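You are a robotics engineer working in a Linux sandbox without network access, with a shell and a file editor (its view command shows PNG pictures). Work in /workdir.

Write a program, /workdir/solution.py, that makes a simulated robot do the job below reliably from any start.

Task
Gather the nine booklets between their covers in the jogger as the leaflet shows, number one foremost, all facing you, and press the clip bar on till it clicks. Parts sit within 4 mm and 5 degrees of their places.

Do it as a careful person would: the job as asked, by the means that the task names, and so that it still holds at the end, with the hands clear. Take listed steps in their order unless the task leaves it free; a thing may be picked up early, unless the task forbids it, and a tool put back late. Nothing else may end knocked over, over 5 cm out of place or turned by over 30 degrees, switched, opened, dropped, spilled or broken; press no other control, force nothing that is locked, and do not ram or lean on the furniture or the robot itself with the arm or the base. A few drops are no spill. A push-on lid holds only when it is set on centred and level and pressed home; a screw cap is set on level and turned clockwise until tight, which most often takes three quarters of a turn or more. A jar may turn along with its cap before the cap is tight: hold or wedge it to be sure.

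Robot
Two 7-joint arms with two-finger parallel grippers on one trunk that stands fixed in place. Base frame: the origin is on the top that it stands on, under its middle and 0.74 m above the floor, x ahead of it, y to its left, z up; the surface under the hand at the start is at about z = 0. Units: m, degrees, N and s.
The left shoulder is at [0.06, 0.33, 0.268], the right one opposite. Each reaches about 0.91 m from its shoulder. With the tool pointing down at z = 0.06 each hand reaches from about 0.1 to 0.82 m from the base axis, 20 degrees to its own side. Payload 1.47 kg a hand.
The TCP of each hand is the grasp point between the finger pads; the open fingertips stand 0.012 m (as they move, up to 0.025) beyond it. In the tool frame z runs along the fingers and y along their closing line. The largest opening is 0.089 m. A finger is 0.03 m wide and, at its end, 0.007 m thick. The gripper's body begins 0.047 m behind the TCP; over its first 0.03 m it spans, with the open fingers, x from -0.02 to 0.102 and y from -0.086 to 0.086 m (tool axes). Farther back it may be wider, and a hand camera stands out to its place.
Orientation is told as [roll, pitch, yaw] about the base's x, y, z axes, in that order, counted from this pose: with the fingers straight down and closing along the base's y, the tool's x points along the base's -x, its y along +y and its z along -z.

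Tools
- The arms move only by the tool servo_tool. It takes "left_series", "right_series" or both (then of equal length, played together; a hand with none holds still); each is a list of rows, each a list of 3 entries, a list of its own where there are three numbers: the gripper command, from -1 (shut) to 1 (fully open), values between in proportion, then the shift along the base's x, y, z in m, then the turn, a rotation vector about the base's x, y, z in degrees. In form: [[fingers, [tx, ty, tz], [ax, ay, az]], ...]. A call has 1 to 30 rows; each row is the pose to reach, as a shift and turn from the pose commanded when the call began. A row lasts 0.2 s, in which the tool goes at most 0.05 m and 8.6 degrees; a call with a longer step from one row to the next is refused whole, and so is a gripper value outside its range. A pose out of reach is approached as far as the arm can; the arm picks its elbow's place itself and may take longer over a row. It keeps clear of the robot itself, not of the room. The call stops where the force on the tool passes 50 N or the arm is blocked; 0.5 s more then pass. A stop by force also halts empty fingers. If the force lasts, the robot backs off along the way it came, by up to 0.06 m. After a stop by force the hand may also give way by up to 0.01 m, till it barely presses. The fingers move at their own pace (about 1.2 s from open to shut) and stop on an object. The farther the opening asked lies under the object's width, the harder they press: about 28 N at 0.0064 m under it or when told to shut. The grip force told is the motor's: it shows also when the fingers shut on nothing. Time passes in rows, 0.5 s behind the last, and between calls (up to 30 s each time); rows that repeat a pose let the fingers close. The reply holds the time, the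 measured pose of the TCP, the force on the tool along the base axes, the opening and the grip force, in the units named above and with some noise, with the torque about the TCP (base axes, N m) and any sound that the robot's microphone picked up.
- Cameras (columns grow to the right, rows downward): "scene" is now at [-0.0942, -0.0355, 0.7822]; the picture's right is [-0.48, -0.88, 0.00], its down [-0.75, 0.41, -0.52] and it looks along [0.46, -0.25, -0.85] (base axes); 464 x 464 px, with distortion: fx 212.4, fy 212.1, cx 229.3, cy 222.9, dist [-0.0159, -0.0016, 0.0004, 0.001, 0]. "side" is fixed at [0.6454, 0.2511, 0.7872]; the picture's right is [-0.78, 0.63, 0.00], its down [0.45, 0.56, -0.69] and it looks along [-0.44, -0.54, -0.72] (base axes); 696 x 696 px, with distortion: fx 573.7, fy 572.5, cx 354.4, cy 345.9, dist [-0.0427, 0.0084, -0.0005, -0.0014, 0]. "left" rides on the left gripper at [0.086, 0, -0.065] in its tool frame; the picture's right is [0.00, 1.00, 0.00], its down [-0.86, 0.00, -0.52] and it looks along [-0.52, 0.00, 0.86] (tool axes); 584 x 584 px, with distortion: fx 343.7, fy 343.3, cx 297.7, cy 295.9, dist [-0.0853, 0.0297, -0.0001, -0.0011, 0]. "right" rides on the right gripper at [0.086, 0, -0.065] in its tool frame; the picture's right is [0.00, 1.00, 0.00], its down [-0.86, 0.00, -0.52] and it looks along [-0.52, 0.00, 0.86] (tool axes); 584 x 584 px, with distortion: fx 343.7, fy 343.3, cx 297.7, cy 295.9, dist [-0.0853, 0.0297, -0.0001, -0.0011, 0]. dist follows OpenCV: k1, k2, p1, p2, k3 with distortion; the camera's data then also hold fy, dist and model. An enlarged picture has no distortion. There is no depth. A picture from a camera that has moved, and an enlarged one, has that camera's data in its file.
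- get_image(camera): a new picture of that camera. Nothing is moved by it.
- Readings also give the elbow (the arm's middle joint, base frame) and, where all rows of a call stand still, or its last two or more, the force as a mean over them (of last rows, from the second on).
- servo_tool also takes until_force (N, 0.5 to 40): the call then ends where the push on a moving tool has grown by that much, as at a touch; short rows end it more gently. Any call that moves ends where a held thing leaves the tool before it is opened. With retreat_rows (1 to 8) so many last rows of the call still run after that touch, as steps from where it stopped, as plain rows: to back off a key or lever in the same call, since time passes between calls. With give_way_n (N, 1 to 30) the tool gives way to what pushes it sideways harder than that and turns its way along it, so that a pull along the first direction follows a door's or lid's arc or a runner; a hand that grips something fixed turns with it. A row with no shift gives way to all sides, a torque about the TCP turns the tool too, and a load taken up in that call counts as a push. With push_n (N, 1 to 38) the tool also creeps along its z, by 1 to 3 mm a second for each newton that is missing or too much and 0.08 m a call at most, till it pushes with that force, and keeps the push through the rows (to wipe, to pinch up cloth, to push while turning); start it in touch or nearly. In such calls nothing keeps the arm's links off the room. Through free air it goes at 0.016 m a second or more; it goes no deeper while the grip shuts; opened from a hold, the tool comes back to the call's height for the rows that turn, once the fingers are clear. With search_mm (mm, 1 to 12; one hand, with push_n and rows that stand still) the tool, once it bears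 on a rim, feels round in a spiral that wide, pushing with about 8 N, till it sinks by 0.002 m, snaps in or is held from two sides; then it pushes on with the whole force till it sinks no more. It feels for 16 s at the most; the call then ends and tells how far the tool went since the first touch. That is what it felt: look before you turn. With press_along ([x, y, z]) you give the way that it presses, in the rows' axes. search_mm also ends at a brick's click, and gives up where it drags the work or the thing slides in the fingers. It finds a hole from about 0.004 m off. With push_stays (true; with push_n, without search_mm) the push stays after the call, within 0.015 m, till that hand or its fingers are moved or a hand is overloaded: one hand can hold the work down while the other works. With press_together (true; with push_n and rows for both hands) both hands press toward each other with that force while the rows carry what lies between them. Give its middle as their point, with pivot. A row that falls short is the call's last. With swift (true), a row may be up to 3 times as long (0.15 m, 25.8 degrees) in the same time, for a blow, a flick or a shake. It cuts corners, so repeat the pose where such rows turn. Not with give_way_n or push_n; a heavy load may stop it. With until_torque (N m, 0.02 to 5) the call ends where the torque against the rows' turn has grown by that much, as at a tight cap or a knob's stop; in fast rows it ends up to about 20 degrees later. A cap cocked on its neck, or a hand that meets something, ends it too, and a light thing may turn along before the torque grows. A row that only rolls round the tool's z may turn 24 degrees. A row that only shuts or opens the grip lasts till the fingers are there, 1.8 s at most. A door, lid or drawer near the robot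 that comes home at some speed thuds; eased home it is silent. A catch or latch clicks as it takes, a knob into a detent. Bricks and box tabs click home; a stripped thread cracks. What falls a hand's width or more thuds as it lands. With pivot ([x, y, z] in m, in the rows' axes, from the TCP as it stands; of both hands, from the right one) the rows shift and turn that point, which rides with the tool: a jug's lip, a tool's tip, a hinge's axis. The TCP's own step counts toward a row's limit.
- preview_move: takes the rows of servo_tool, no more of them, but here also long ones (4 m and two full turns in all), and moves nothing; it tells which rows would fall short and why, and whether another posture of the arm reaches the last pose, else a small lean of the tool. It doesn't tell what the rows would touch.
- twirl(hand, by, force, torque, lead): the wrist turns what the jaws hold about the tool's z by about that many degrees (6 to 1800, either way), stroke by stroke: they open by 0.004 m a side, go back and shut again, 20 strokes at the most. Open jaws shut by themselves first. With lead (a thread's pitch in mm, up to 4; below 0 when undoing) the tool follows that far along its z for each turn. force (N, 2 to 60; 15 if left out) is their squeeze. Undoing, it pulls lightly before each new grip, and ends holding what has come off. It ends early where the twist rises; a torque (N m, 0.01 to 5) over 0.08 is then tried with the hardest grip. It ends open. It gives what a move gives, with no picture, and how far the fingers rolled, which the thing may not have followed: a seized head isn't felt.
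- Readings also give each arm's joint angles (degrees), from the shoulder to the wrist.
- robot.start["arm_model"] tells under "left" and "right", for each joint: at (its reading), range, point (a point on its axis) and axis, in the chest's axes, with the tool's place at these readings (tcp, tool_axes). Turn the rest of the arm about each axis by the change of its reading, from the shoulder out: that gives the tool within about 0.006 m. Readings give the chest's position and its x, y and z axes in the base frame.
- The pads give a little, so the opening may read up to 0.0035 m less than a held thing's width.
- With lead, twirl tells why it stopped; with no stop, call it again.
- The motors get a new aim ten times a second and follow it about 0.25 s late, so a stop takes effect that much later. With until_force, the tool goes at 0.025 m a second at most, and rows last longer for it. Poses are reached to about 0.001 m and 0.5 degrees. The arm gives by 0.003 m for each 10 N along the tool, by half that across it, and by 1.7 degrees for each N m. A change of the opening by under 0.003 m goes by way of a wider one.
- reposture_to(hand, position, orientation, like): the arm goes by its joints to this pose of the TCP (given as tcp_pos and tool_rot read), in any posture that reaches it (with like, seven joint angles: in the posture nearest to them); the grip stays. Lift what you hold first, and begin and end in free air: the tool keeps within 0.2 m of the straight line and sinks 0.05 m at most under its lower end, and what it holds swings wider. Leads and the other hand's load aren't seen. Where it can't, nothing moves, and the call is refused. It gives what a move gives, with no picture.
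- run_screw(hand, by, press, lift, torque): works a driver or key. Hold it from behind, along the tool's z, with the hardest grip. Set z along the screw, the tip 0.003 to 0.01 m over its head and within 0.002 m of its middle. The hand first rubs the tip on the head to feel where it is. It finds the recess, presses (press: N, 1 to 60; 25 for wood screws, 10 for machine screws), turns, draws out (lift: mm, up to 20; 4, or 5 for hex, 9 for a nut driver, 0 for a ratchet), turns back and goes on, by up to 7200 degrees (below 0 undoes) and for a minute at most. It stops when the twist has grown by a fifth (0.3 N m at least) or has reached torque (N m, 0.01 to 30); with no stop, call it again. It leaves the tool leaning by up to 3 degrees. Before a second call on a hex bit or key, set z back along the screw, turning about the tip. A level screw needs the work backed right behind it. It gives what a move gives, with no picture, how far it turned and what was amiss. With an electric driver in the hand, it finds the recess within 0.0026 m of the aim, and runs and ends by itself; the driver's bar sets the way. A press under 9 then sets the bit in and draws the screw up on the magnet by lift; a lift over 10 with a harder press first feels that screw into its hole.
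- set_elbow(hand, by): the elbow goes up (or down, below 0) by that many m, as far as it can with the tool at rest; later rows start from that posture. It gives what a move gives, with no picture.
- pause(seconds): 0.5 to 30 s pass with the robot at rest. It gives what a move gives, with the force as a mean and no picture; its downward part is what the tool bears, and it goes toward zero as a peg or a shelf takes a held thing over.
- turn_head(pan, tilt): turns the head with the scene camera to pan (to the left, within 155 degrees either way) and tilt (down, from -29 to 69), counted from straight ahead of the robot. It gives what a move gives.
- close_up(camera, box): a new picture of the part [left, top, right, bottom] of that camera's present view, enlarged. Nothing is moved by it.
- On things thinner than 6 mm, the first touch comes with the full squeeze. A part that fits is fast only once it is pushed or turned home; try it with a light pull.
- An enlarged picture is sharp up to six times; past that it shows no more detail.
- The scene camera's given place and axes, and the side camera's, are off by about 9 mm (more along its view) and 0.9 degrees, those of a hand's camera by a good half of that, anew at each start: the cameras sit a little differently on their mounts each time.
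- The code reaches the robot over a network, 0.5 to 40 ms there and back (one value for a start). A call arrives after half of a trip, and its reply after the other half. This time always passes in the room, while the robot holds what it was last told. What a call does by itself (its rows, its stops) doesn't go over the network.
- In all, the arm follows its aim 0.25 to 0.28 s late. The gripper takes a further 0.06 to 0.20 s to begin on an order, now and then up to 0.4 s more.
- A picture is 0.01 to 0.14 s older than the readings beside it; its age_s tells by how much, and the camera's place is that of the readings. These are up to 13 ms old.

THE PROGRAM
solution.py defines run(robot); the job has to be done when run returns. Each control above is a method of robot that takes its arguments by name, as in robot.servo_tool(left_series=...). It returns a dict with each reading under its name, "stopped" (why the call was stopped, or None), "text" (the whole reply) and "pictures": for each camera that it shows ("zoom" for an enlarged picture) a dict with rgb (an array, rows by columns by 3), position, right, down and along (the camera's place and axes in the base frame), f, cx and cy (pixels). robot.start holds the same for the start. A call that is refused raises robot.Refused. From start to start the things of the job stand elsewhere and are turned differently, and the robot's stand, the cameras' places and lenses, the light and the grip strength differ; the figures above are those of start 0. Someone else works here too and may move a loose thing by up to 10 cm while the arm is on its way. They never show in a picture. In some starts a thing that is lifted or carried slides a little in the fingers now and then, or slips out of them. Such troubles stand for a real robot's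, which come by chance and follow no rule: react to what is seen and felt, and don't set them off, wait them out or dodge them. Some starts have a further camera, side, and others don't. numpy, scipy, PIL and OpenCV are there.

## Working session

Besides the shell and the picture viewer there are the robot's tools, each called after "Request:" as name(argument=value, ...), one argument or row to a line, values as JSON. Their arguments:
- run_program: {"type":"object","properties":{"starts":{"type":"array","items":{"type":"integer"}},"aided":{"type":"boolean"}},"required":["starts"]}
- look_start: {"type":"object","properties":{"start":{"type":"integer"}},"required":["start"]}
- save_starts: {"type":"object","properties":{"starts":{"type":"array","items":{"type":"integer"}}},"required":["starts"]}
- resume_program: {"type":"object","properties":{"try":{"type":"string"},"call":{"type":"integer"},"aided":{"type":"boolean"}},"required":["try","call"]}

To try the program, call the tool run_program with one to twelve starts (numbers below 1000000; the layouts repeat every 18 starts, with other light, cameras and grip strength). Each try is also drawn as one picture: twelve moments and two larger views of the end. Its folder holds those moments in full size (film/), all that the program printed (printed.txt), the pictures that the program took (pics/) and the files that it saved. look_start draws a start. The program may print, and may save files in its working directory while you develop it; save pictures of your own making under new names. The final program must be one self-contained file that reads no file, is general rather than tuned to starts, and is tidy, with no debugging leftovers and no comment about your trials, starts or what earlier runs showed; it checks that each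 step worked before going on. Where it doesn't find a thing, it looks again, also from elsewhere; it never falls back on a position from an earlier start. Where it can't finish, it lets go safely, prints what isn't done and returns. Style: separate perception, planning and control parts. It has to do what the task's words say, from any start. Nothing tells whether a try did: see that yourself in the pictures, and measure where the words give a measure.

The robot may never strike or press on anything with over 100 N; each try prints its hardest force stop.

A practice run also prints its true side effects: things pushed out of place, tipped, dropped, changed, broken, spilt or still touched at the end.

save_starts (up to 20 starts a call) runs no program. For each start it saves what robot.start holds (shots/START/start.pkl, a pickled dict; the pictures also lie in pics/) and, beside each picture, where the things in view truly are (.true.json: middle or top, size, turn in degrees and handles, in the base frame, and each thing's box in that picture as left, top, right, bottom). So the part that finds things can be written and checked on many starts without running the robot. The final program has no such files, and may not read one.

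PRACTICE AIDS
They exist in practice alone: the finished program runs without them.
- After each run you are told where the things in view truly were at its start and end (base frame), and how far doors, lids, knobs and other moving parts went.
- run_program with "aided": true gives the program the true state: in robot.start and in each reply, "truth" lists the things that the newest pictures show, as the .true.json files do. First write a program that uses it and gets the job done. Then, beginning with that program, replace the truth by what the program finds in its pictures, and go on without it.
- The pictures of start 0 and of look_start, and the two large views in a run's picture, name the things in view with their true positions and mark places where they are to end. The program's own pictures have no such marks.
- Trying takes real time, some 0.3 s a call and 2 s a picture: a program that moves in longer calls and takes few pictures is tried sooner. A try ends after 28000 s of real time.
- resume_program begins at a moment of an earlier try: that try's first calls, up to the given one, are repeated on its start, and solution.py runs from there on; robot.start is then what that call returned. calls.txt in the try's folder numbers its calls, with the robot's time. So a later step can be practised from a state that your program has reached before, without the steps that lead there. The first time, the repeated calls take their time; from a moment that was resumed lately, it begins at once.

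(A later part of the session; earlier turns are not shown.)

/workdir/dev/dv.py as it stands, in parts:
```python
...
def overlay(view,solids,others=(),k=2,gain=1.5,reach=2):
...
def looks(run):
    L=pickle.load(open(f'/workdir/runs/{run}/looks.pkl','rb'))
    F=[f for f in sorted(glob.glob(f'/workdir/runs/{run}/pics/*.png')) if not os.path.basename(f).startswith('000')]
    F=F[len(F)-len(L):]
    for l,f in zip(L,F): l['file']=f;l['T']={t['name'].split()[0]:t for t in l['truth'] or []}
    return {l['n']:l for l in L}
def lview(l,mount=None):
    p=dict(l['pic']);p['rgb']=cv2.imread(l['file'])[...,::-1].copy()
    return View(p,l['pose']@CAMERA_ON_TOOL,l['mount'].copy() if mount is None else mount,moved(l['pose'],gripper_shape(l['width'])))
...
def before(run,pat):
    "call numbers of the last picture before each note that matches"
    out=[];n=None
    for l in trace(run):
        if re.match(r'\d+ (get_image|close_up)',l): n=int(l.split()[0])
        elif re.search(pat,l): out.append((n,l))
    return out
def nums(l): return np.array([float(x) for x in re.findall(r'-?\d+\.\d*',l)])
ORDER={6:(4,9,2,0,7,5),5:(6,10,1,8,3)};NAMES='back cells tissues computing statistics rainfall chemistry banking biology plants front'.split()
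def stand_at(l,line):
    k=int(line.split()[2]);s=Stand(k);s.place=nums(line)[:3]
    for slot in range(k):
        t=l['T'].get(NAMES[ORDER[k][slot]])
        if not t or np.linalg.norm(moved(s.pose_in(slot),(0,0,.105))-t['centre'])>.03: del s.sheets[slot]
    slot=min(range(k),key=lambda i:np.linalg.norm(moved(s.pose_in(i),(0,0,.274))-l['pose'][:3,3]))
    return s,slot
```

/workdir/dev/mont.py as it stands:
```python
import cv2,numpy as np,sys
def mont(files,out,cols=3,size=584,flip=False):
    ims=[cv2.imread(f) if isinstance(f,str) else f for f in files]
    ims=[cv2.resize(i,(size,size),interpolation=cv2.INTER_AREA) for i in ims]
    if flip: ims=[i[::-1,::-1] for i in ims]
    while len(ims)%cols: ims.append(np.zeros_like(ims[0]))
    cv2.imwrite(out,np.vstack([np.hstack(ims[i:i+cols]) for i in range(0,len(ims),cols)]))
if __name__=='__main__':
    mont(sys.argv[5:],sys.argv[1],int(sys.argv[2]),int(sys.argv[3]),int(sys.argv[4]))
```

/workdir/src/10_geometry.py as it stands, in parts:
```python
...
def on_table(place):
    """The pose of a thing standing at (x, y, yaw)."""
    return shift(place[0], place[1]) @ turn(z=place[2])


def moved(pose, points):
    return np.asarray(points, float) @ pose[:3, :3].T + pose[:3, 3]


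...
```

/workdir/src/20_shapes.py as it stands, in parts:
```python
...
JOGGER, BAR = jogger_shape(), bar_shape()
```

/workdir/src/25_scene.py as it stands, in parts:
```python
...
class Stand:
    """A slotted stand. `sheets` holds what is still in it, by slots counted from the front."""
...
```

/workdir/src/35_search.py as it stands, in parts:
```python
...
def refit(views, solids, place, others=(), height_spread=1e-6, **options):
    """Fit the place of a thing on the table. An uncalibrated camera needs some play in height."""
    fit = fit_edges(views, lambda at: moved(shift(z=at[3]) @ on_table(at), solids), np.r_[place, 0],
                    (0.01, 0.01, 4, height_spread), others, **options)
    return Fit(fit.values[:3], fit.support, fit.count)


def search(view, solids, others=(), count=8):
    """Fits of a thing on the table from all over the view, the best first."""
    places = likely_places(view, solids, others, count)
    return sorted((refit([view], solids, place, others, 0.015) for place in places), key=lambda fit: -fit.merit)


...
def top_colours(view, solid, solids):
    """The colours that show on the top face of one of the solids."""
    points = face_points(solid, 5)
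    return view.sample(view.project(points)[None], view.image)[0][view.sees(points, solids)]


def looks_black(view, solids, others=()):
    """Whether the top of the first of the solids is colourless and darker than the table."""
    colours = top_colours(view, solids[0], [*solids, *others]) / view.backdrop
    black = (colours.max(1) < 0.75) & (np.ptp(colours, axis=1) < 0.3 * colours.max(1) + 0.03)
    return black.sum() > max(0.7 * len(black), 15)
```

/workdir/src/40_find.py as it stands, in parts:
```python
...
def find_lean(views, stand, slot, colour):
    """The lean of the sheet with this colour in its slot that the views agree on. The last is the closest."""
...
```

Request:
run_program(
  starts=[1,2,5,6,7,9,10,11],
  aided=true,
)

```text
start 1: the program ran to its end; ended at 506 s after 242 calls; force stops 0; side effects: none; picture: runs/013_start1/film.png
truly, at the start (base frame, m): paper jogger middle [0.392, -0.206, 0.082], turned 107.0 degrees; back cover middle [0.304, -0.503, 0.113], turned -103.0 degrees; cells booklet middle [0.255, 0.051, 0.113], turned -98.0 degrees; tissues booklet middle [0.268, -0.495, 0.113], turned -103.0 degrees; computing booklet middle [0.326, 0.041, 0.113], turned -98.0 degrees; statistics booklet middle [0.198, -0.479, 0.113], turned -103.0 degrees; rainfall booklet middle [0.374, -0.518, 0.113], turned -103.0 degrees; chemistry booklet middle [0.183, 0.061, 0.113], turned -98.0 degrees; banking booklet middle [0.338, -0.51, 0.113], turned -103.0 degrees; biology booklet middle [0.29, 0.046, 0.113], turned -98.0 degrees; plants booklet middle [0.233, -0.487, 0.113], turned -103.0 degrees; front cover middle [0.219, 0.056, 0.113], turned -98.0 degrees; clip bar middle [0.242, -0.175, 0.011], turned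 -90.0 degrees; leaflet middle [0.655, -0.175, 0.133], turned -89.0 degrees; short slotted stand middle [0.247, 0.052, 0.024], turned -98.0 degrees
truly, at the end (base frame, m): paper jogger middle [0.392, -0.206, 0.082], turned 107.0 degrees; back cover middle [0.367, -0.214, 0.121], turned 107.0 degrees; cells booklet middle [0.369, -0.213, 0.122], turned 107.0 degrees; tissues booklet middle [0.371, -0.213, 0.122], turned 107.0 degrees; computing booklet middle [0.373, -0.212, 0.123], turned 107.0 degrees; statistics booklet middle [0.375, -0.212, 0.124], turned 107.0 degrees; rainfall booklet middle [0.377, -0.211, 0.125], turned 107.0 degrees; chemistry booklet middle [0.379, -0.21, 0.125], turned 107.0 degrees; banking booklet middle [0.381, -0.209, 0.126], turned 107.0 degrees; biology booklet middle [0.383, -0.209, 0.127], turned 107.0 degrees; plants booklet middle [0.385, -0.208, 0.128], turned 107.0 degrees; front cover middle [0.387, -0.208, 0.128], turned 107.0 degrees; clip bar middle [0.346, -0.22, 0.215], turned 107.0 degrees; long slotted stand middle [0.278, -0.497, 0.024], turned -103.0 degrees; short slotted stand middle [0.247, 0.052, 0.024], turned -98.0 degrees; leaflet middle [0.655, -0.175, 0.133], turned -89.0 degrees
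clip bar: it lay cramped and has been slid aside
Done: the pack is gathered and clipped.

start 2: the program ran to its end; ended at 461 s after 230 calls; force stops 0; side effects: none; picture: runs/013_start2/film.png
truly, at the start (base frame, m): paper jogger middle [0.367, -0.122, 0.082], turned -84.0 degrees; back cover middle [0.436, -0.379, 0.113], turned -108.0 degrees; cells booklet middle [0.238, 0.11, 0.113], turned -107.0 degrees; tissues booklet middle [0.401, -0.368, 0.113], turned -108.0 degrees; computing booklet middle [0.307, 0.089, 0.113], turned -107.0 degrees; statistics booklet middle [0.333, -0.345, 0.113], turned -108.0 degrees; rainfall booklet middle [0.504, -0.402, 0.113], turned -108.0 degrees; chemistry booklet middle [0.169, 0.131, 0.113], turned -107.0 degrees; banking booklet middle [0.47, -0.391, 0.113], turned -108.0 degrees; biology booklet middle [0.273, 0.1, 0.113], turned -107.0 degrees; plants booklet middle [0.367, -0.356, 0.113], turned -108.0 degrees; front cover middle [0.204, 0.12, 0.113], turned -107.0 degrees; clip bar middle [0.19, -0.088, 0.011], turned -57.0 degrees; leaflet middle [0.632, -0.022, 0.133], turned -90.0 degrees; long slotted stand middle [0.411, -0.371, 0.024], turned -108.0 degrees; short slotted stand middle [0.231, 0.112, 0.024], turned -107.0 degrees
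truly, at the end (base frame, m): paper jogger middle [0.367, -0.122, 0.082], turned -84.0 degrees; back cover middle [0.393, -0.12, 0.121], turned -84.0 degrees; cells booklet middle [0.391, -0.12, 0.122], turned -85.0 degrees; tissues booklet middle [0.389, -0.121, 0.123], turned -84.0 degrees; computing booklet middle [0.387, -0.12, 0.123], turned -85.0 degrees; statistics booklet middle [0.385, -0.12, 0.124], turned -85.0 degrees; rainfall booklet middle [0.383, -0.12, 0.125], turned -85.0 degrees; chemistry booklet middle [0.381, -0.121, 0.125], turned -85.0 degrees; banking booklet middle [0.379, -0.121, 0.126], turned -85.0 degrees; biology booklet middle [0.377, -0.121, 0.127], turned -85.0 degrees; plants booklet middle [0.375, -0.122, 0.128], turned -85.0 degrees; front cover middle [0.373, -0.122, 0.128], turned -85.0 degrees; clip bar middle [0.415, -0.118, 0.215], turned -85.0 degrees; leaflet middle [0.632, -0.022, 0.133], turned -90.0 degrees; long slotted stand middle [0.411, -0.371, 0.024], turned -108.0 degrees
Done: the pack is gathered and clipped.

start 5: the program ran to its end; ended at 511 s after 259 calls; force stops 0; side effects: none; picture: runs/013_start5/film.png
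truly, at the start (base frame, m): paper jogger middle [0.376, -0.237, 0.082], turned -80.0 degrees; back cover middle [0.32, -0.502, 0.113], turned -114.0 degrees; cells booklet middle [0.295, 0.053, 0.113], turned -119.0 degrees; tissues booklet middle [0.287, -0.486, 0.113], turned -114.0 degrees; computing booklet middle [0.357, 0.018, 0.113], turned -119.0 degrees; statistics booklet middle [0.222, -0.457, 0.113], turned -114.0 degrees; rainfall booklet middle [0.386, -0.531, 0.113], turned -114.0 degrees; chemistry booklet middle [0.232, 0.088, 0.113], turned -119.0 degrees; banking booklet middle [0.353, -0.516, 0.113], turned -114.0 degrees; biology booklet middle [0.326, 0.036, 0.113], turned -119.0 degrees; plants booklet middle [0.254, -0.472, 0.113], turned -114.0 degrees; front cover middle [0.263, 0.071, 0.113], turned -119.0 degrees; clip bar middle [0.213, -0.261, 0.011], turned -112.0 degrees; leaflet middle [0.668, -0.168, 0.133], turned -95.0 degrees; short slotted stand middle [0.288, 0.057, 0.024], turned -119.0 degrees; long slotted stand middle [0.296, -0.491, 0.024], turned -114.0 degrees
truly, at the end (base frame, m): paper jogger middle [0.376, -0.237, 0.082], turned -80.0 degrees; back cover middle [0.402, -0.233, 0.121], turned -80.0 degrees; cells booklet middle [0.4, -0.232, 0.122], turned -80.0 degrees; tissues booklet middle [0.398, -0.233, 0.123], turned -80.0 degrees; computing booklet middle [0.396, -0.234, 0.123], turned -80.0 degrees; statistics booklet middle [0.394, -0.234, 0.124], turned -80.0 degrees; rainfall booklet middle [0.392, -0.234, 0.125], turned -80.0 degrees; chemistry booklet middle [0.39, -0.234, 0.125], turned -80.0 degrees; banking booklet middle [0.388, -0.234, 0.126], turned -80.0 degrees; biology booklet middle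 [0.386, -0.235, 0.127], turned -80.0 degrees; plants booklet middle [0.384, -0.236, 0.128], turned -80.0 degrees; front cover middle [0.382, -0.236, 0.128], turned -80.0 degrees; clip bar middle [0.424, -0.229, 0.215], turned -80.0 degrees; leaflet middle [0.668, -0.168, 0.133], turned -95.0 degrees
booklet 3: the fingers are empty
clip bar: it is not in sight
Done: the pack is gathered and clipped.

start 6: the program ran to its end; ended at 475 s after 233 calls; force stops 0; side effects: none; picture: runs/013_start6/film.png
truly, at the start (base frame, m): paper jogger middle [0.277, -0.202, 0.082], turned -90.0 degrees; back cover middle [0.373, -0.417, 0.113], turned -88.0 degrees; cells booklet middle [0.252, 0.088, 0.113], turned -91.0 degrees; tissues booklet middle [0.336, -0.418, 0.113], turned -88.0 degrees; computing booklet middle [0.324, 0.087, 0.113], turned -91.0 degrees; statistics booklet middle [0.264, -0.419, 0.113], turned -88.0 degrees; rainfall booklet middle [0.444, -0.415, 0.113], turned -88.0 degrees; chemistry booklet middle [0.18, 0.09, 0.113], turned -91.0 degrees; banking booklet middle [0.408, -0.416, 0.113], turned -88.0 degrees; biology booklet middle [0.288, 0.088, 0.113], turned -91.0 degrees; plants booklet middle [0.3, -0.419, 0.113], turned -88.0 degrees; front cover middle [0.216, 0.089, 0.113], turned -91.0 degrees; clip bar middle [0.106, -0.164, 0.011], turned -58.0 degrees; leaflet middle [0.546, -0.026, 0.133], turned -78.0 degrees; long slotted stand middle [0.346, -0.417, 0.024], turned -88.0 degrees; short slotted stand middle [0.244, 0.089, 0.024], turned -91.0 degrees
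truly, at the end (base frame, m): paper jogger middle [0.277, -0.202, 0.082], turned -90.0 degrees; back cover middle [0.303, -0.202, 0.121], turned -90.0 degrees; cells booklet middle [0.301, -0.202, 0.122], turned -90.0 degrees; tissues booklet middle [0.299, -0.202, 0.122], turned -90.0 degrees; computing booklet middle [0.297, -0.202, 0.123], turned -90.0 degrees; statistics booklet middle [0.295, -0.202, 0.124], turned -90.0 degrees; rainfall booklet middle [0.293, -0.202, 0.125], turned -90.0 degrees; chemistry booklet middle [0.291, -0.202, 0.125], turned -90.0 degrees; banking booklet middle [0.288, -0.202, 0.126], turned -90.0 degrees; biology booklet middle [0.286, -0.202, 0.127], turned -90.0 degrees; plants booklet middle [0.284, -0.202, 0.128], turned -90.0 degrees; front cover middle [0.282, -0.202, 0.128], turned -90.0 degrees; clip bar middle [0.325, -0.202, 0.215], turned -90.0 degrees; leaflet middle [0.546, -0.026, 0.133], turned -78.0 degrees; long slotted stand middle [0.346, -0.417, 0.024], turned -89.0 degrees
Done: the pack is gathered and clipped.

start 7: the program ran to its end; ended at 486 s after 247 calls; force stops 0; side effects: none; picture: runs/013_start7/film.png
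truly, at the start (base frame, m): paper jogger middle [0.318, -0.188, 0.082], turned -75.0 degrees; back cover middle [0.37, -0.43, 0.113], turned -83.0 degrees; cells booklet middle [0.307, 0.072, 0.113], turned -98.0 degrees; tissues booklet middle [0.333, -0.434, 0.113], turned -83.0 degrees; computing booklet middle [0.378, 0.062, 0.113], turned -98.0 degrees; statistics booklet middle [0.262, -0.443, 0.113], turned -83.0 degrees; rainfall booklet middle [0.441, -0.421, 0.113], turned -83.0 degrees; chemistry booklet middle [0.236, 0.083, 0.113], turned -98.0 degrees; banking booklet middle [0.405, -0.425, 0.113], turned -83.0 degrees; biology booklet middle [0.343, 0.067, 0.113], turned -98.0 degrees; plants booklet middle [0.298, -0.439, 0.113], turned -83.0 degrees; front cover middle [0.272, 0.077, 0.113], turned -98.0 degrees; clip bar middle [0.109, -0.162, 0.011], turned -97.0 degrees; leaflet middle [0.57, -0.069, 0.133], turned -95.0 degrees; long slotted stand middle [0.343, -0.433, 0.024], turned -83.0 degrees; short slotted stand middle [0.299, 0.073, 0.024], turned -98.0 degrees
truly, at the end (base frame, m): paper jogger middle [0.318, -0.188, 0.082], turned -75.0 degrees; back cover middle [0.343, -0.181, 0.121], turned -75.0 degrees; cells booklet middle [0.341, -0.182, 0.122], turned -75.0 degrees; tissues booklet middle [0.339, -0.183, 0.122], turned -75.0 degrees; computing booklet middle [0.337, -0.183, 0.123], turned -75.0 degrees; statistics booklet middle [0.335, -0.184, 0.124], turned -75.0 degrees; rainfall booklet middle [0.333, -0.184, 0.125], turned -75.0 degrees; chemistry booklet middle [0.331, -0.185, 0.125], turned -75.0 degrees; banking booklet middle [0.329, -0.185, 0.126], turned -75.0 degrees; biology booklet middle [0.327,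 -0.186, 0.127], turned -75.0 degrees; plants booklet middle [0.325, -0.186, 0.128], turned -75.0 degrees; front cover middle [0.323, -0.187, 0.128], turned -75.0 degrees; clip bar middle [0.365, -0.176, 0.215], turned -75.0 degrees; leaflet middle [0.57, -0.069, 0.133], turned -95.0 degrees; short slotted stand middle [0.299, 0.073, 0.024], turned -98.0 degrees; long slotted stand middle [0.343, -0.433, 0.024], turned -83.0 degrees
booklet 4: the fingers are empty
Done: the pack is gathered and clipped.

start 9: the program ran to its end; ended at 469 s after 232 calls; force stops 0; side effects: none; picture: runs/013_start9/film.png
truly, at the start (base frame, m): paper jogger middle [0.364, -0.194, 0.082], turned 92.0 degrees; back cover middle [0.332, -0.451, 0.113], turned -56.0 degrees; cells booklet middle [0.244, 0.052, 0.113], turned -107.0 degrees; tissues booklet middle [0.301, -0.472, 0.113], turned -56.0 degrees; computing booklet middle [0.312, 0.031, 0.113], turned -107.0 degrees; statistics booklet middle [0.241, -0.511, 0.113], turned -56.0 degrees; rainfall booklet middle [0.391, -0.412, 0.113], turned -56.0 degrees; chemistry booklet middle [0.175, 0.074, 0.113], turned -107.0 degrees; banking booklet middle [0.361, -0.432, 0.113], turned -56.0 degrees; biology booklet middle [0.278, 0.042, 0.113], turned -107.0 degrees; plants booklet middle [0.271, -0.492, 0.113], turned -56.0 degrees; front cover middle [0.21, 0.063, 0.113], turned -107.0 degrees; clip bar middle [0.177, -0.151, 0.011], turned -96.0 degrees; long slotted stand middle [0.31, -0.466, 0.024], turned -56.0 degrees; short slotted stand middle [0.236, 0.055, 0.024], turned -107.0 degrees; leaflet middle [0.661, -0.333, 0.133], turned -83.0 degrees
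truly, at the end (base frame, m): paper jogger middle [0.364, -0.194, 0.082], turned 92.0 degrees; back cover middle [0.338, -0.195, 0.121], turned 92.0 degrees; cells booklet middle [0.34, -0.195, 0.122], turned 92.0 degrees; tissues booklet middle [0.342, -0.194, 0.123], turned 92.0 degrees; computing booklet middle [0.344, -0.194, 0.123], turned 92.0 degrees; statistics booklet middle [0.346, -0.194, 0.124], turned 91.0 degrees; rainfall booklet middle [0.348, -0.194, 0.125], turned 91.0 degrees; chemistry booklet middle [0.35, -0.194, 0.125], turned 91.0 degrees; banking booklet middle [0.352, -0.194, 0.126], turned 91.0 degrees; biology booklet middle [0.354, -0.194, 0.127], turned 91.0 degrees; plants booklet middle [0.356, -0.194, 0.128], turned 91.0 degrees; front cover middle [0.358, -0.194, 0.128], turned 91.0 degrees; clip bar middle [0.315, -0.195, 0.215], turned 91.0 degrees; short slotted stand middle [0.236, 0.055, 0.024], turned -107.0 degrees; long slotted stand middle [0.31, -0.466, 0.024], turned -56.0 degrees
Done: the pack is gathered and clipped.

start 10: the program ran to its end; ended at 574 s after 267 calls; force stops 0; side effects: none; picture: runs/013_start10/film.png
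truly, at the start (base frame, m): paper jogger middle [0.385, -0.176, 0.082], turned -179.0 degrees; back cover middle [0.351, -0.425, 0.113], turned -64.0 degrees; cells booklet middle [0.222, 0.047, 0.113], turned -110.0 degrees; tissues booklet middle [0.319, -0.441, 0.113], turned -64.0 degrees; computing booklet middle [0.29, 0.022, 0.113], turned -110.0 degrees; statistics booklet middle [0.254, -0.472, 0.113], turned -64.0 degrees; rainfall booklet middle [0.416, -0.394, 0.113], turned -64.0 degrees; chemistry booklet middle [0.154, 0.071, 0.113], turned -110.0 degrees; banking booklet middle [0.384, -0.41, 0.113], turned -64.0 degrees; biology booklet middle [0.256, 0.034, 0.113], turned -110.0 degrees; plants booklet middle [0.286, -0.456, 0.113], turned -64.0 degrees; front cover middle [0.189, 0.058, 0.113], turned -110.0 degrees; clip bar middle [0.246, -0.167, 0.011], turned -88.0 degrees; long slotted stand middle [0.328, -0.437, 0.024], turned -64.0 degrees; leaflet middle [0.665, -0.311, 0.133], turned -94.0 degrees; short slotted stand middle [0.215, 0.049, 0.024], turned -110.0 degrees
truly, at the end (base frame, m): paper jogger middle [0.385, -0.176, 0.082], turned -179.0 degrees; back cover middle [0.386, -0.202, 0.121], turned -179.0 degrees; cells booklet middle [0.386, -0.2, 0.122], turned -179.0 degrees; tissues booklet middle [0.386, -0.198, 0.122], turned -179.0 degrees; computing booklet middle [0.386, -0.196, 0.123], turned -179.0 degrees; statistics booklet middle [0.386, -0.194, 0.124], turned -179.0 degrees; rainfall booklet middle [0.386, -0.192, 0.125], turned -179.0 degrees; chemistry booklet middle [0.386, -0.19, 0.125], turned -179.0 degrees; banking booklet middle [0.386, -0.188, 0.126], turned -179.0 degrees; biology booklet middle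 [0.386, -0.186, 0.127], turned -179.0 degrees; plants booklet middle [0.386, -0.184, 0.128], turned -179.0 degrees; front cover middle [0.386, -0.182, 0.128], turned -179.0 degrees; clip bar middle [0.386, -0.225, 0.215], turned -180.0 degrees; long slotted stand middle [0.328, -0.437, 0.024], turned -64.0 degrees; leaflet middle [0.665, -0.311, 0.133], turned -94.0 degrees
clip bar: it lay cramped and has been slid aside
clip bar: it lay cramped and has been slid aside
clip bar: it has been moved
Done: the pack is gathered and clipped.

start 11: the program ran to its end; ended at 477 s after 240 calls; force stops 0; side effects: none; picture: runs/013_start11/film.png
truly, at the start (base frame, m): paper jogger middle [0.298, -0.131, 0.082], turned -101.0 degrees; back cover middle [0.364, -0.39, 0.113], turned -86.0 degrees; cells booklet middle [0.341, 0.159, 0.113], turned -83.0 degrees; tissues booklet middle [0.328, -0.393, 0.113], turned -86.0 degrees; computing booklet middle [0.413, 0.167, 0.113], turned -83.0 degrees; statistics booklet middle [0.256, -0.398, 0.113], turned -86.0 degrees; rainfall booklet middle [0.436, -0.385, 0.113], turned -86.0 degrees; chemistry booklet middle [0.27, 0.151, 0.113], turned -83.0 degrees; banking booklet middle [0.4, -0.388, 0.113], turned -86.0 degrees; biology booklet middle [0.377, 0.163, 0.113], turned -83.0 degrees; plants booklet middle [0.292, -0.399, 0.113], turned -86.0 degrees; front cover middle [0.306, 0.155, 0.113], turned -83.0 degrees; clip bar middle [0.115, -0.065, 0.011], turned -66.0 degrees; leaflet middle [0.598, -0.192, 0.133], turned -98.0 degrees; short slotted stand middle [0.333, 0.158, 0.024], turned -83.0 degrees
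truly, at the end (base frame, m): paper jogger middle [0.298, -0.131, 0.082], turned -101.0 degrees; back cover middle [0.324, -0.136, 0.121], turned -101.0 degrees; cells booklet middle [0.322, -0.136, 0.122], turned -101.0 degrees; tissues booklet middle [0.32, -0.135, 0.122], turned -101.0 degrees; computing booklet middle [0.318, -0.135, 0.123], turned -101.0 degrees; statistics booklet middle [0.316, -0.134, 0.124], turned -101.0 degrees; rainfall booklet middle [0.314, -0.134, 0.125], turned -101.0 degrees; chemistry booklet middle [0.312, -0.134, 0.126], turned -101.0 degrees; banking booklet middle [0.31, -0.133, 0.126], turned -101.0 degrees; biology booklet middle [0.308, -0.133, 0.127], turned -101.0 degrees; plants booklet middle [0.306, -0.133, 0.128], turned -101.0 degrees; front cover middle [0.304, -0.132, 0.128], turned -101.0 degrees; clip bar middle [0.346, -0.14, 0.215], turned -101.0 degrees; leaflet middle [0.598, -0.192, 0.133], turned -98.0 degrees; long slotted stand middle [0.338, -0.392, 0.024], turned -86.0 degrees; short slotted stand middle [0.333, 0.158, 0.024], turned -83.0 degrees
stands: the booklets' colours are unclear
Done: the pack is gathered and clipped.
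```

```bash
cd /workdir; grep -A75 -m1 '== bar' runs/013_start10/trace.txt | grep -v preview | awk '{ if ($2=="servo"||$2=="repos") {sub(/ \[[-0-9,]*\] /," ")} print }' | cut -c1-215 | head -62; cat > /tmp/a.py <<'EOF'
import sys;sys.path.insert(0,'/workdir/dev')
from dv import *
L=looks('013_start10')
print([(n,l['T']['clip']['centre'][:2],l['T']['clip']['yaw']) for n,l in L.items() if n>205 and 'clip' in l['T']])
EOF
python3 /tmp/a.py; grep -h -E '^# (stand|colours)|^#!' runs/013_start11/trace.txt | head -7 | cut -c1-330; grep -B1 -A1 '^# bar' runs/013_start5/trace.txt | cut -c1-150 | head -5;  grep -h '^# mouth' runs/013_*/trace.txt
```

```text
# == bar
208 servo r 437.5  [0.3839,-0.223,0.3124] [-13.0,0.0,-179.8] [0.0,-0.7,0.2] [-0.01,-0.01,0.01] 0.0482 0.0  
209 repos r 439.0  [0.2279,-0.1798,0.4594] [-0.2,21.0,-175.3] [0.0,-0.5,0.2] [0.0,-0.03,-0.01] 0.0482 0.0  
210 servo r 440.2  [0.2279,-0.1796,0.4589] [0.0,20.9,-175.8] [0.6,1.1,-0.7] [0.0,0.02,-0.01] 0.0482 0.1  
211 get_image {'camera': 'right'} 
# bar Fit(values=array([ 0.2458, -0.1659, 91.0779]), support=1.0, count=127)
212 repos r 445.4  [0.2457,-0.1662,0.3467] [0.0,0.2,1.1] [-0.1,-1.6,-0.1] [0.05,-0.05,0.01] 0.0482 0.1  
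214 servo r 447.7  [0.2457,-0.1662,0.3467] [0.0,0.2,1.1] [-0.1,0.4,1.0] [-0.01,0.0,0.01] 0.0 13.9  
215 servo r 454.3 {'until_force': 5} [0.2458,-0.1664,0.196] [0.0,0.3,1.1] [0.7,-0.5,0.2] [-0.01,0.01,-0.02] 0.0 14.0  
216 servo r 460.8 {'until_force': 5} [0.2465,-0.1659,0.0624] [0.0,0.2,1.1] [-0.2,0.3,0.3] [0.03,0.03,0.0] 0.0 13.3  
217 servo r 464.9 {'until_force': 2} [0.2457,-0.167,0.0466] [0.0,0.2,1.1] [-0.2,-1.1,0.6] [-0.01,-0.03,0.02] 0.0 19.1 STOP ['stopped in row 18 (right hand): touch']
218 servo r 468.4 {'push_n': 5, 'press_along': [0, 0, -1]} [0.2166,-0.1385,0.0463] [-0.1,-0.1,1.0] [1.1,-1.7,3.8] [-0.05,-0.05,-0.01] 0.0 18.4  
219 servo r 470.2  [0.2168,-0.1378,0.0644] [0.0,0.0,1.0] [-0.5,0.1,-0.5] [0.04,0.0,0.01] 0.0 13.2  
220 servo r 472.5  [0.216,-0.1388,0.2975] [-0.1,0.0,1.0] [-0.3,-0.7,0.1] [0.0,0.01,-0.02] 0.0 14.1  
#! clip bar: it lay cramped and has been slid aside
# == bar
221 servo r 474.4  [0.216,-0.1388,0.2975] [-0.1,0.0,1.0] [0.4,0.2,0.1] [0.0,-0.03,-0.01] 0.0483 0.0  
222 repos r 476.1  [0.2991,-0.2313,0.4586] [0.1,21.2,-75.7] [-0.2,-0.3,-0.2] [0.05,0.0,-0.01] 0.0483 0.1  
223 servo r 477.2  [0.299,-0.231,0.4581] [0.0,21.2,-75.6] [-0.1,0.3,0.6] [0.01,0.01,0.03] 0.0483 0.2  
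224 get_image {'camera': 'right'} 
# bar Fit(values=array([ 0.2301, -0.146 , 91.2003]), support=1.0, count=130)
225 repos r 479.6  [0.2298,-0.1453,0.3467] [-0.1,-0.3,1.4] [0.1,-0.1,0.2] [-0.01,-0.04,-0.02] 0.0483 0.0  
227 servo r 481.5  [0.2299,-0.1454,0.3468] [-0.1,-0.3,1.3] [-0.3,0.2,0.3] [0.01,-0.02,0.02] 0.0 20.2  
228 servo r 488.1 {'until_force': 5} [0.2297,-0.1454,0.1961] [-0.1,-0.2,1.3] [-0.5,0.0,-0.8] [-0.01,0.01,-0.01] 0.0 21.3  
229 servo r 494.6 {'until_force': 5} [0.23,-0.1465,0.0632] [-0.1,-0.2,1.3] [0.4,0.1,0.1] [0.05,0.0,0.01] 0.0 20.5  
230 servo r 498.6 {'until_force': 2} [0.2302,-0.1458,0.0462] [0.0,-0.2,1.3] [0.2,0.6,0.8] [0.03,0.0,-0.04] 0.0 19.5 STOP ['stopped in row 17 (right hand): touch']
231 servo r 501.9 {'push_n': 5, 'press_along': [0, 0, -1]} [0.1908,-0.1469,0.0463] [0.0,-0.4,1.3] [2.3,0.1,5.9] [0.01,-0.06,-0.01] 0.0 19.4  
232 servo r 503.6  [0.1905,-0.147,0.0652] [0.0,-0.3,1.3] [-0.1,-0.1,0.3] [-0.01,0.01,0.01] 0.0 20.3  
233 servo r 505.9  [0.19,-0.1459,0.2984] [0.0,-0.3,1.3] [0.7,-0.5,2.0] [0.0,0.01,-0.03] 0.0 20.0  
#! clip bar: it lay cramped and has been slid aside
# == bar
234 servo r 507.9  [0.19,-0.146,0.2982] [0.0,-0.3,1.3] [1.0,-0.5,0.4] [0.0,-0.01,0.01] 0.048 0.1  
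235 repos r 509.7  [0.3417,-0.1817,0.4587] [0.0,21.1,-5.5] [-0.6,0.1,0.2] [-0.01,0.01,0.02] 0.048 0.0  
236 servo r 510.9  [0.3413,-0.1815,0.4587] [0.0,21.1,-5.5] [0.4,0.0,0.3] [-0.02,-0.01,0.03] 0.048 0.1  
237 get_image {'camera': 'right'} 
# bar Fit(values=array([  0.1951,  -0.1466, -88.0982]), support=0.9636363636363636, count=110)
238 repos r 514.4  [0.1951,-0.1467,0.3333] [-0.2,-9.9,-88.1] [0.4,0.8,-0.3] [0.03,0.0,0.01] 0.048 0.1  
# grip [  0. -10.   0.]
240 servo r 515.9  [0.1966,-0.1471,0.2322] [-0.3,-10.0,-88.0] [-0.6,-0.5,0.1] [0.02,0.01,-0.03] 0.048 0.0  
241 servo r 522.2 {'until_force': 5} [0.1946,-0.148,0.1032] [-0.3,-9.9,-88.0] [0.1,-0.5,1.2] [0.03,-0.02,0.01] 0.048 0.1  
242 get_image {'camera': 'right'} 
# bar Fit(values=array([ 0.1959, -0.1468, 91.9004]), support=0.9265734265734266, count=286)
243 servo r 526.8 {'until_force': 5} [0.1956,-0.1463,0.0326] [-0.3,-9.9,-88.0] [-0.2,-0.4,0.6] [0.02,0.05,-0.02] 0.048 0.0  
244 get_image {'camera': 'right'} 
# bar Fit(values=array([ 0.1943, -0.1035, 92.0325]), support=0.5934065934065934, count=182)
#! clip bar: it has been moved
# == bar
245 servo r 528.3  [0.1957,-0.1463,0.0327] [-0.3,-9.9,-88.0] [-0.3,-0.8,-0.6] [-0.02,0.0,-0.01] 0.048 0.0  
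246 servo r 530.8  [0.196,-0.1475,0.3002] [0.1,-10.1,-88.1] [0.3,-0.3,-0.1] [-0.04,0.0,0.01] 0.048 0.0  
247 repos r 535.1  [0.2953,-0.1193,0.4586] [-0.1,21.0,79.6] [-0.1,-0.2,-0.3] [0.01,0.02,-0.02] 0.048 0.0  
248 servo r 536.2  [0.2952,-0.1193,0.4587] [-0.1,21.0,79.7] [1.0,-0.1,0.4] [0.02,0.0,-0.01] 0.048 0.1  
249 get_image {'camera': 'right'} 
# bar Fit(values=array([  0.1972,  -0.1467, -87.9982]), support=0.9444444444444444, count=108)
250 repos r 541.0  [0.1966,-0.1471,0.3325] [0.1,-9.9,-88.0] [-0.1,0.4,0.9] [0.01,-0.03,0.0] 0.048 0.1  
# grip [  0. -10.   0.]
252 servo r 542.5  [0.1967,-0.1475,0.233] [0.1,-10.0,-88.0] [0.6,0.2,-0.1] [0.03,0.01,0.0] 0.048 0.1  
253 servo r 548.9 {'until_force': 5} [0.1979,-0.147,0.1032] [0.1,-10.0,-88.0] [1.0,0.4,0.7] [-0.03,-0.01,-0.03] 0.048 0.0  
254 get_image {'camera': 'right'} 
# bar Fit(values=array([ 0.1961, -0.1464, 92.058 ]), support=0.7902097902097902, count=286)
255 servo r 553.4 {'until_force': 5} [0.1963,-0.146,0.0338] [0.1,-10.0,-88.0] [0.3,-0.1,-0.1] [0.02,-0.02,0.02] 0.048 0.1  
256 get_image {'camera': 'right'} 
# bar Fit(values=array([ 0.1959, -0.1469, 92.1092]), support=0.9236641221374046, count=262)
[(207, [0.246, -0.167], -88.0), (211, [0.246, -0.167], -88.0), (224, [0.232, -0.147], -88.0), (237, [0.196, -0.147], -87.0), (242, [0.196, -0.147], -87.0), (244, [0.196, -0.147], -87.0), (249, [0.196, -0.147], -87.0), (254, [0.196, -0.147], -87.0), (256, [0.196, -0.147], -87.0), (261, [0.384, -0.238], 180.0), (266, [0.386, -0.225], -180.0)]
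# stand 5 Fit(values=array([  0.3203,  -0.3933, -85.8415]), support=0.8670634920634921, count=504)
# stand 6 Fit(values=array([  0.3512,   0.1607, -83.6059]), support=0.7015177065767285, count=593)
# colours [[107, 121, 117], [89, 72, 55], [161, 113, 132], [84, 65, 131], [42, 75, 131], [99, 112, 115], [56, 110, 67], [164, 155, 41], [173, 105, 47], [130, 46, 43], [184, 196, 175]] [0.06 0.03 0.04 0.57 0.03 0.04 0.02 0.07 0.05 0.04 0.07] [ 4  9  2  5  7  6 10  1  8  3  0]
#! stands: the booklets' colours are unclear
# stand 5 Fit(values=array([  0.3332,   0.1579, -83.5743]), support=0.7155172413793104, count=464)
# stand 6 Fit(values=array([  0.338 ,  -0.3918, -85.9107]), support=0.8611632270168855, count=533)
# colours [[106, 120, 122], [94, 76, 57], [170, 121, 141], [81, 63, 125], [45, 79, 138], [39, 109, 111], [63, 126, 74], [175, 165, 47], [179, 108, 48], [138, 50, 47], [199, 214, 191]] [0.02 0.02 0.05 0.04 0.05 0.03 0.01 0.02 0.04 0.03 0.04] [ 6 10  1  8  3  4  9  2  0  7  5]
229 get_image {'camera': 'right'} 
# bar Fit(values=array([ 0.213 , -0.2604, 68.2086]), support=0.9922480620155039, count=129)
230 repos r 455.6  [0.2127,-0.2606,0.3333] [-0.2,-20.0,-111.8] [-1.3,-0.3,0.5] [0.02,0.01,0.0] 0.0481 0.1 [39,-47,0,136,-10,108,-31]  
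--
234 get_image {'camera': 'right'} 
```

```bash
cd /workdir && cat > /tmp/a.py <<'EOF'
import sys;sys.path.insert(0,'/workdir/dev')
from dv import *
r='013_start11';L=looks(r);B=before(r,'^# stand');ims=[]
for n,line in B[:3]:
    v=lview(L[n])
    for k in (5,6): print(n,k,[(f.values.round(3).tolist(),round(f.support,2),int(f.merit)) for f in search(v,Stand(k).shape)[:3]])
    s=Stand(int(line.split()[2]));s.place=nums(line)[:3];ims.append(overlay(v,s.solids)[50:750,234:934])
r='013_start5';L=looks(r)
for n,line in before(r,'^# bar')[:3]:
    v=lview(L[n]);t=L[n]['T']['clip'];f=refit([v],BAR,(*t['centre'][:2],t['yaw']),(),.003);print(n,line,f,looks_black(v,moved(on_table(f.values),BAR)),v.backdrop,np.median(top_colours(v,moved(on_table(f.values),BAR)[0],()),0))
    print([(f.values.round(3).tolist(),round(f.support,2),int(f.merit)) for f in search(v,BAR)[:3]])
    ims.append(overlay(v,moved(on_table(f.values),BAR)))
mont(ims,'v/a.png',3,560)
EOF
python3 /tmp/a.py
```

```text
25 5 [([0.32, -0.393, -85.836], 0.88, 378), ([0.356, -0.391, -85.891], 0.83, 346), ([0.285, -0.396, -85.725], 0.73, 230)]
25 6 [([0.338, -0.392, -85.879], 0.75, 300), ([0.302, -0.395, -85.851], 0.73, 279), ([0.374, -0.39, 94.113], 0.71, 259)]
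29 5 [([0.332, 0.158, -83.853], 0.67, 171), ([0.368, 0.163, 96.382], 0.67, 166), ([0.336, 0.138, -83.62], 0.57, 71)]
29 6 [([0.351, 0.161, -83.607], 0.7, 237), ([0.315, 0.157, -83.598], 0.7, 235), ([0.386, 0.165, 96.367], 0.57, 80)]
36 5 [([0.333, 0.158, -83.603], 0.72, 202), ([0.369, 0.162, 96.27], 0.62, 107), ([0.333, 0.158, 96.297], 0.51, 9)]
36 6 [([0.316, 0.156, -83.568], 0.64, 142), ([0.351, 0.16, -83.579], 0.61, 120), ([0.351, 0.161, 96.331], 0.52, 23)]
229 # bar Fit(values=array([ 0.213 , -0.2604, 68.2086]), support=0.9922480620155039, count=129) Fit(values=array([   0.2129,   -0.2605, -111.8221]), support=0.9922480620155039, count=129) True [107.  98.  82.] [51.665  49.4224 44.8652]
[([0.303, 0.065, -118.984], 0.7, 46), ([0.303, 0.065, 61.012], 0.69, 45), ([0.261, -0.496, 65.768], 0.56, 16)]
234 # bar Fit(values=array([   0.2118,   -0.2626, -111.9695]), support=0.7712609970674487, count=341) Fit(values=array([   0.2129,   -0.26  , -112.0762]), support=0.8933717579250721, count=347) True [92. 90. 78.] [26.1338 24.0566 20.1826]
[([0.212, -0.263, -111.97], 0.77, 185), ([0.212, -0.263, 68.032], 0.77, 184), ([0.203, -0.284, -111.924], 0.56, 35)]
236 # bar None Fit(values=array([   0.2127,   -0.2604, -112.1551]), support=0.863768115942029, count=345) True [89. 88. 77.] [31.668  30.2896 25.2104]
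[([0.154, -0.611, -104.043], 0.53, 2), ([0.154, -0.611, 75.953], 0.49, -1), ([0.124, -0.608, 74.464], 0.38, -13)]
```

View /workdir/v/a.png

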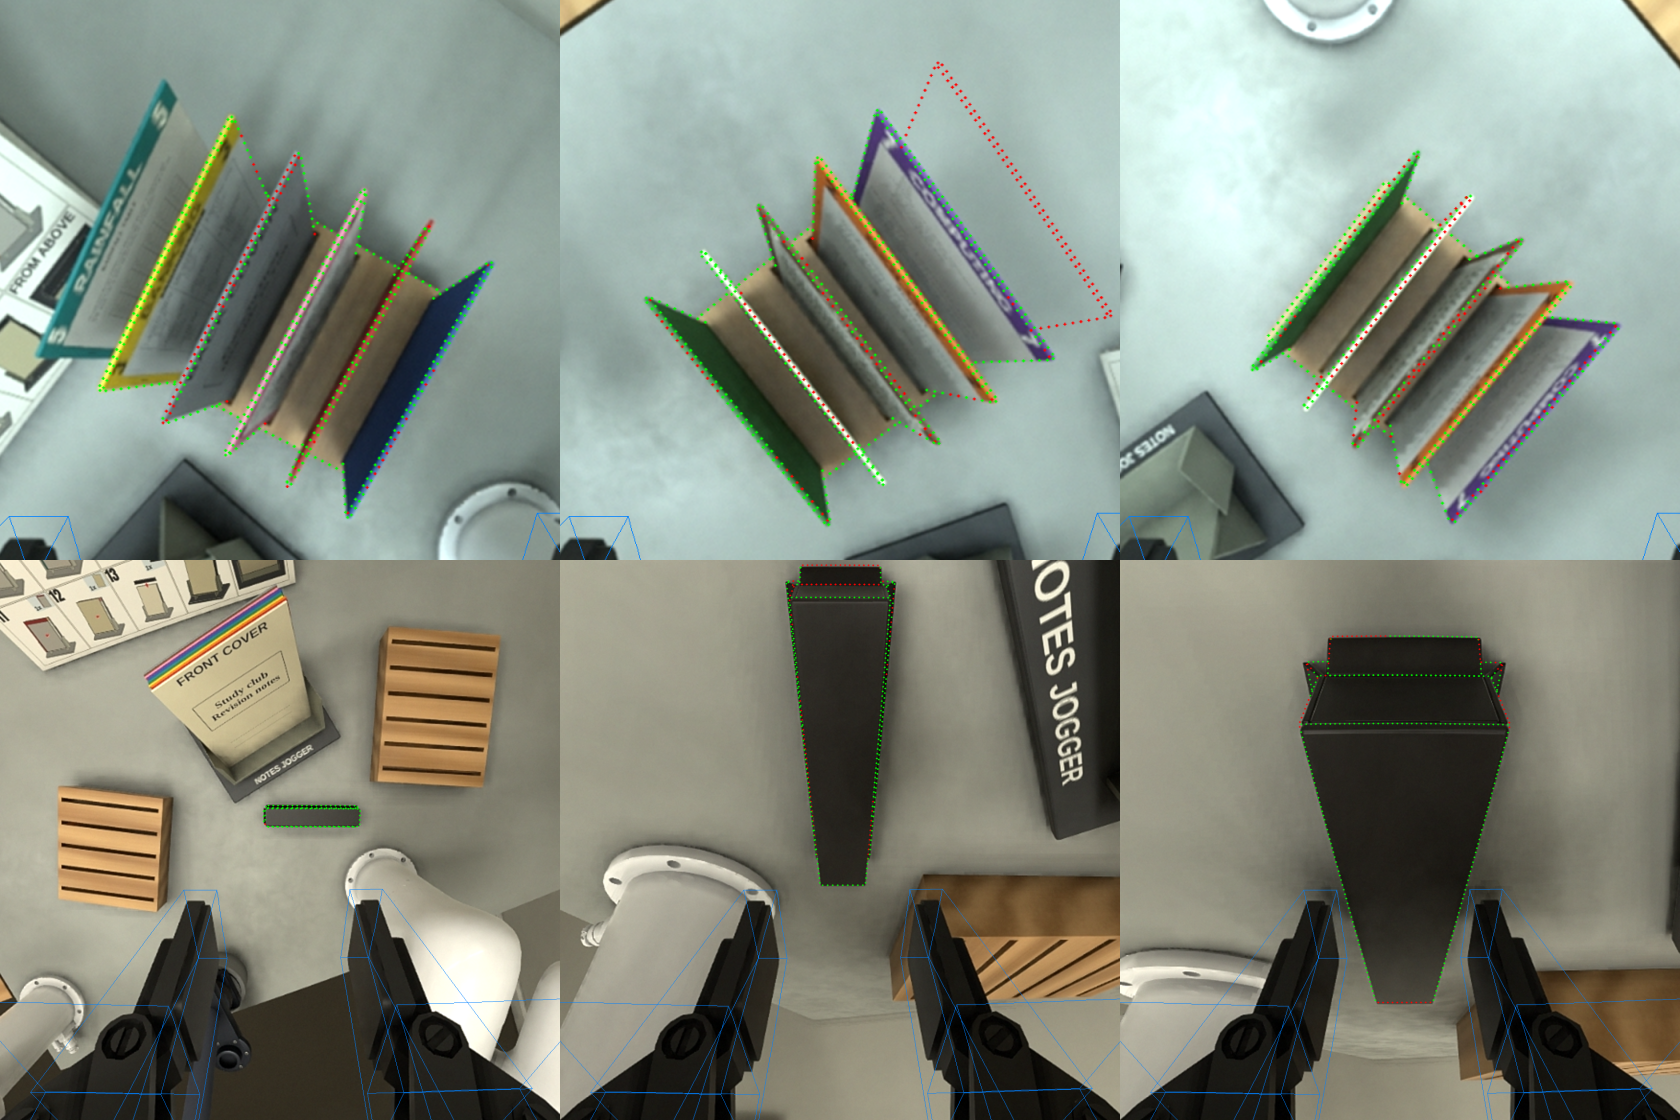

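```bash
cd /workdir && cat > /tmp/a.py <<'EOF'
import sys;sys.path.insert(0,'/workdir/dev')
import dv
from dv import *
log=[];dv.note=lambda *a:log.append(a)
ims=[]
for r in ('013_start11','013_start10','013_start6','013_start1'):
    L=looks(r);B=before(r,'^# stand');N=sorted(L);out=[]
    C=eval(re.search(r'\[\[.*\]\]',before(r,'^# colours')[-1][1]).group(0))
    for n,line in B:
        if not .26<L[n]['pose'][2,3]<.29 : continue
        s,slot=stand_at(L[n],line);v=lview(L[N[N.index(n)+1]])
        f=refit([v],s.shape,s.place,(),.002);p=s.place
        alt=max(refit([v],s.shape,np.r_[moved(on_table(p),(dx,dy,0))[:2],p[2]],(),.002).support for dx,dy in((.02,0),(-.02,0),(.04,0)))
        s.place=f.values
        try: le=find_lean([v],s,slot,np.array(C[ORDER[s.slots][slot]],float))
        except Trouble: le=9
        out.append('%.2f/%.2f d%.1f l%.2f m%.2f'%(f.support,alt,1e3*np.linalg.norm((f.values-p)[:2]),le,log[-1][3]))
        if len(out) in(1,10) and len(ims)<4: ims.append(overlay(v,s.solids))
    print(r,' | '.join(out))
mont(ims,'v/a.png',4,450)
EOF
python3 /tmp/a.py; grep -h '^# lean' runs/013_*/trace.txt | awk '{print $(NF-1), $NF, $0}' | sort -n | head -12
```

```text
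013_start11 0.64/0.45 d0.2 l1.03 m0.56 | 0.78/0.39 d0.2 l0.99 m0.38 | 0.82/0.64 d0.4 l1.00 m0.34 | 0.90/0.61 d0.1 l0.99 m0.59 | 0.85/0.67 d0.3 l1.00 m0.37 | 0.84/0.62 d0.2 l1.02 m0.41 | 0.75/0.48 d0.5 l1.00 m0.47 | 0.80/0.54 d0.2 l0.99 m0.41 | 0.92/0.55 d0.3 l0.99 m0.45 | 0.95/0.64 d0.1 l1.00 m0.40 | 0.70/0.48 d0.3 l1.07 m0.36
013_start10 0.77/0.42 d0.5 l0.97 m0.24 | 0.77/0.49 d0.5 l0.99 m0.43 | 0.90/0.50 d0.3 l0.99 m0.17 | 0.86/0.51 d0.3 l1.00 m0.41 | 0.89/0.55 d0.7 l1.00 m0.27 | 0.91/0.55 d0.3 l1.00 m0.28 | 0.81/0.55 d0.3 l1.00 m0.71 | 0.89/0.52 d0.5 l1.00 m0.22 | 0.92/0.60 d0.5 l1.00 m0.49 | 0.94/0.58 d0.2 l1.00 m0.28 | 0.76/0.53 d0.4 l0.99 m0.30
013_start6 0.67/0.39 d0.5 l1.03 m0.42 | 0.66/0.40 d0.6 l0.97 m0.22 | 0.84/0.52 d0.2 l1.00 m0.39 | 0.90/0.59 d0.1 l1.00 m0.32 | 0.86/0.59 d0.4 l0.99 m0.30 | 0.81/0.59 d0.5 l1.01 m0.38 | 0.82/0.47 d0.7 l1.00 m0.52 | 0.81/0.56 d0.1 l1.00 m0.40 | 0.87/0.55 d0.1 l1.00 m0.36 | 0.82/0.54 d0.4 l1.01 m0.45 | 0.77/0.51 d0.7 l1.01 m0.27
013_start1 0.81/0.51 d0.1 l1.03 m0.24 | 0.76/0.43 d0.5 l1.00 m0.55 | 0.90/0.51 d0.4 l1.00 m0.44 | 0.92/0.59 d0.4 l1.00 m0.36 | 0.90/0.53 d0.4 l0.99 m0.73 | 0.92/0.57 d0.3 l0.99 m0.49 | 0.83/0.47 d0.1 l1.01 m0.65 | 0.86/0.40 d0.2 l0.98 m0.35 | 0.89/0.54 d0.2 l1.00 m0.35 | 0.90/0.55 d0.5 l0.98 m0.64 | 0.69/0.41 d0.3 l1.03 m0.35
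0.37 0.32 # lean 0.99 [0.34] 0.37 0.32
0.43 0.21 # lean 1.04 [0.38] 0.43 0.21
0.45 0.37 # lean 1.04 [0.42] 0.45 0.37
0.46 0.05 # lean 1.0 [0.43] 0.46 0.05
0.47 0.05 # lean 1.0 [0.44] 0.47 0.05
0.47 0.28 # lean 0.98 [0.44] 0.47 0.28
0.48 0.13 # lean 1.0 [0.45] 0.48 0.13
0.48 0.28 # lean 1.02 [0.37] 0.48 0.28
0.48 0.31 # lean 1.03 [0.45] 0.48 0.31
0.49 0.08 # lean 1.0 [0.46] 0.49 0.08
0.49 0.37 # lean 0.99 [0.44] 0.49 0.37
0.5 0.03 # lean 1.0 [0.47] 0.5 0.03
```

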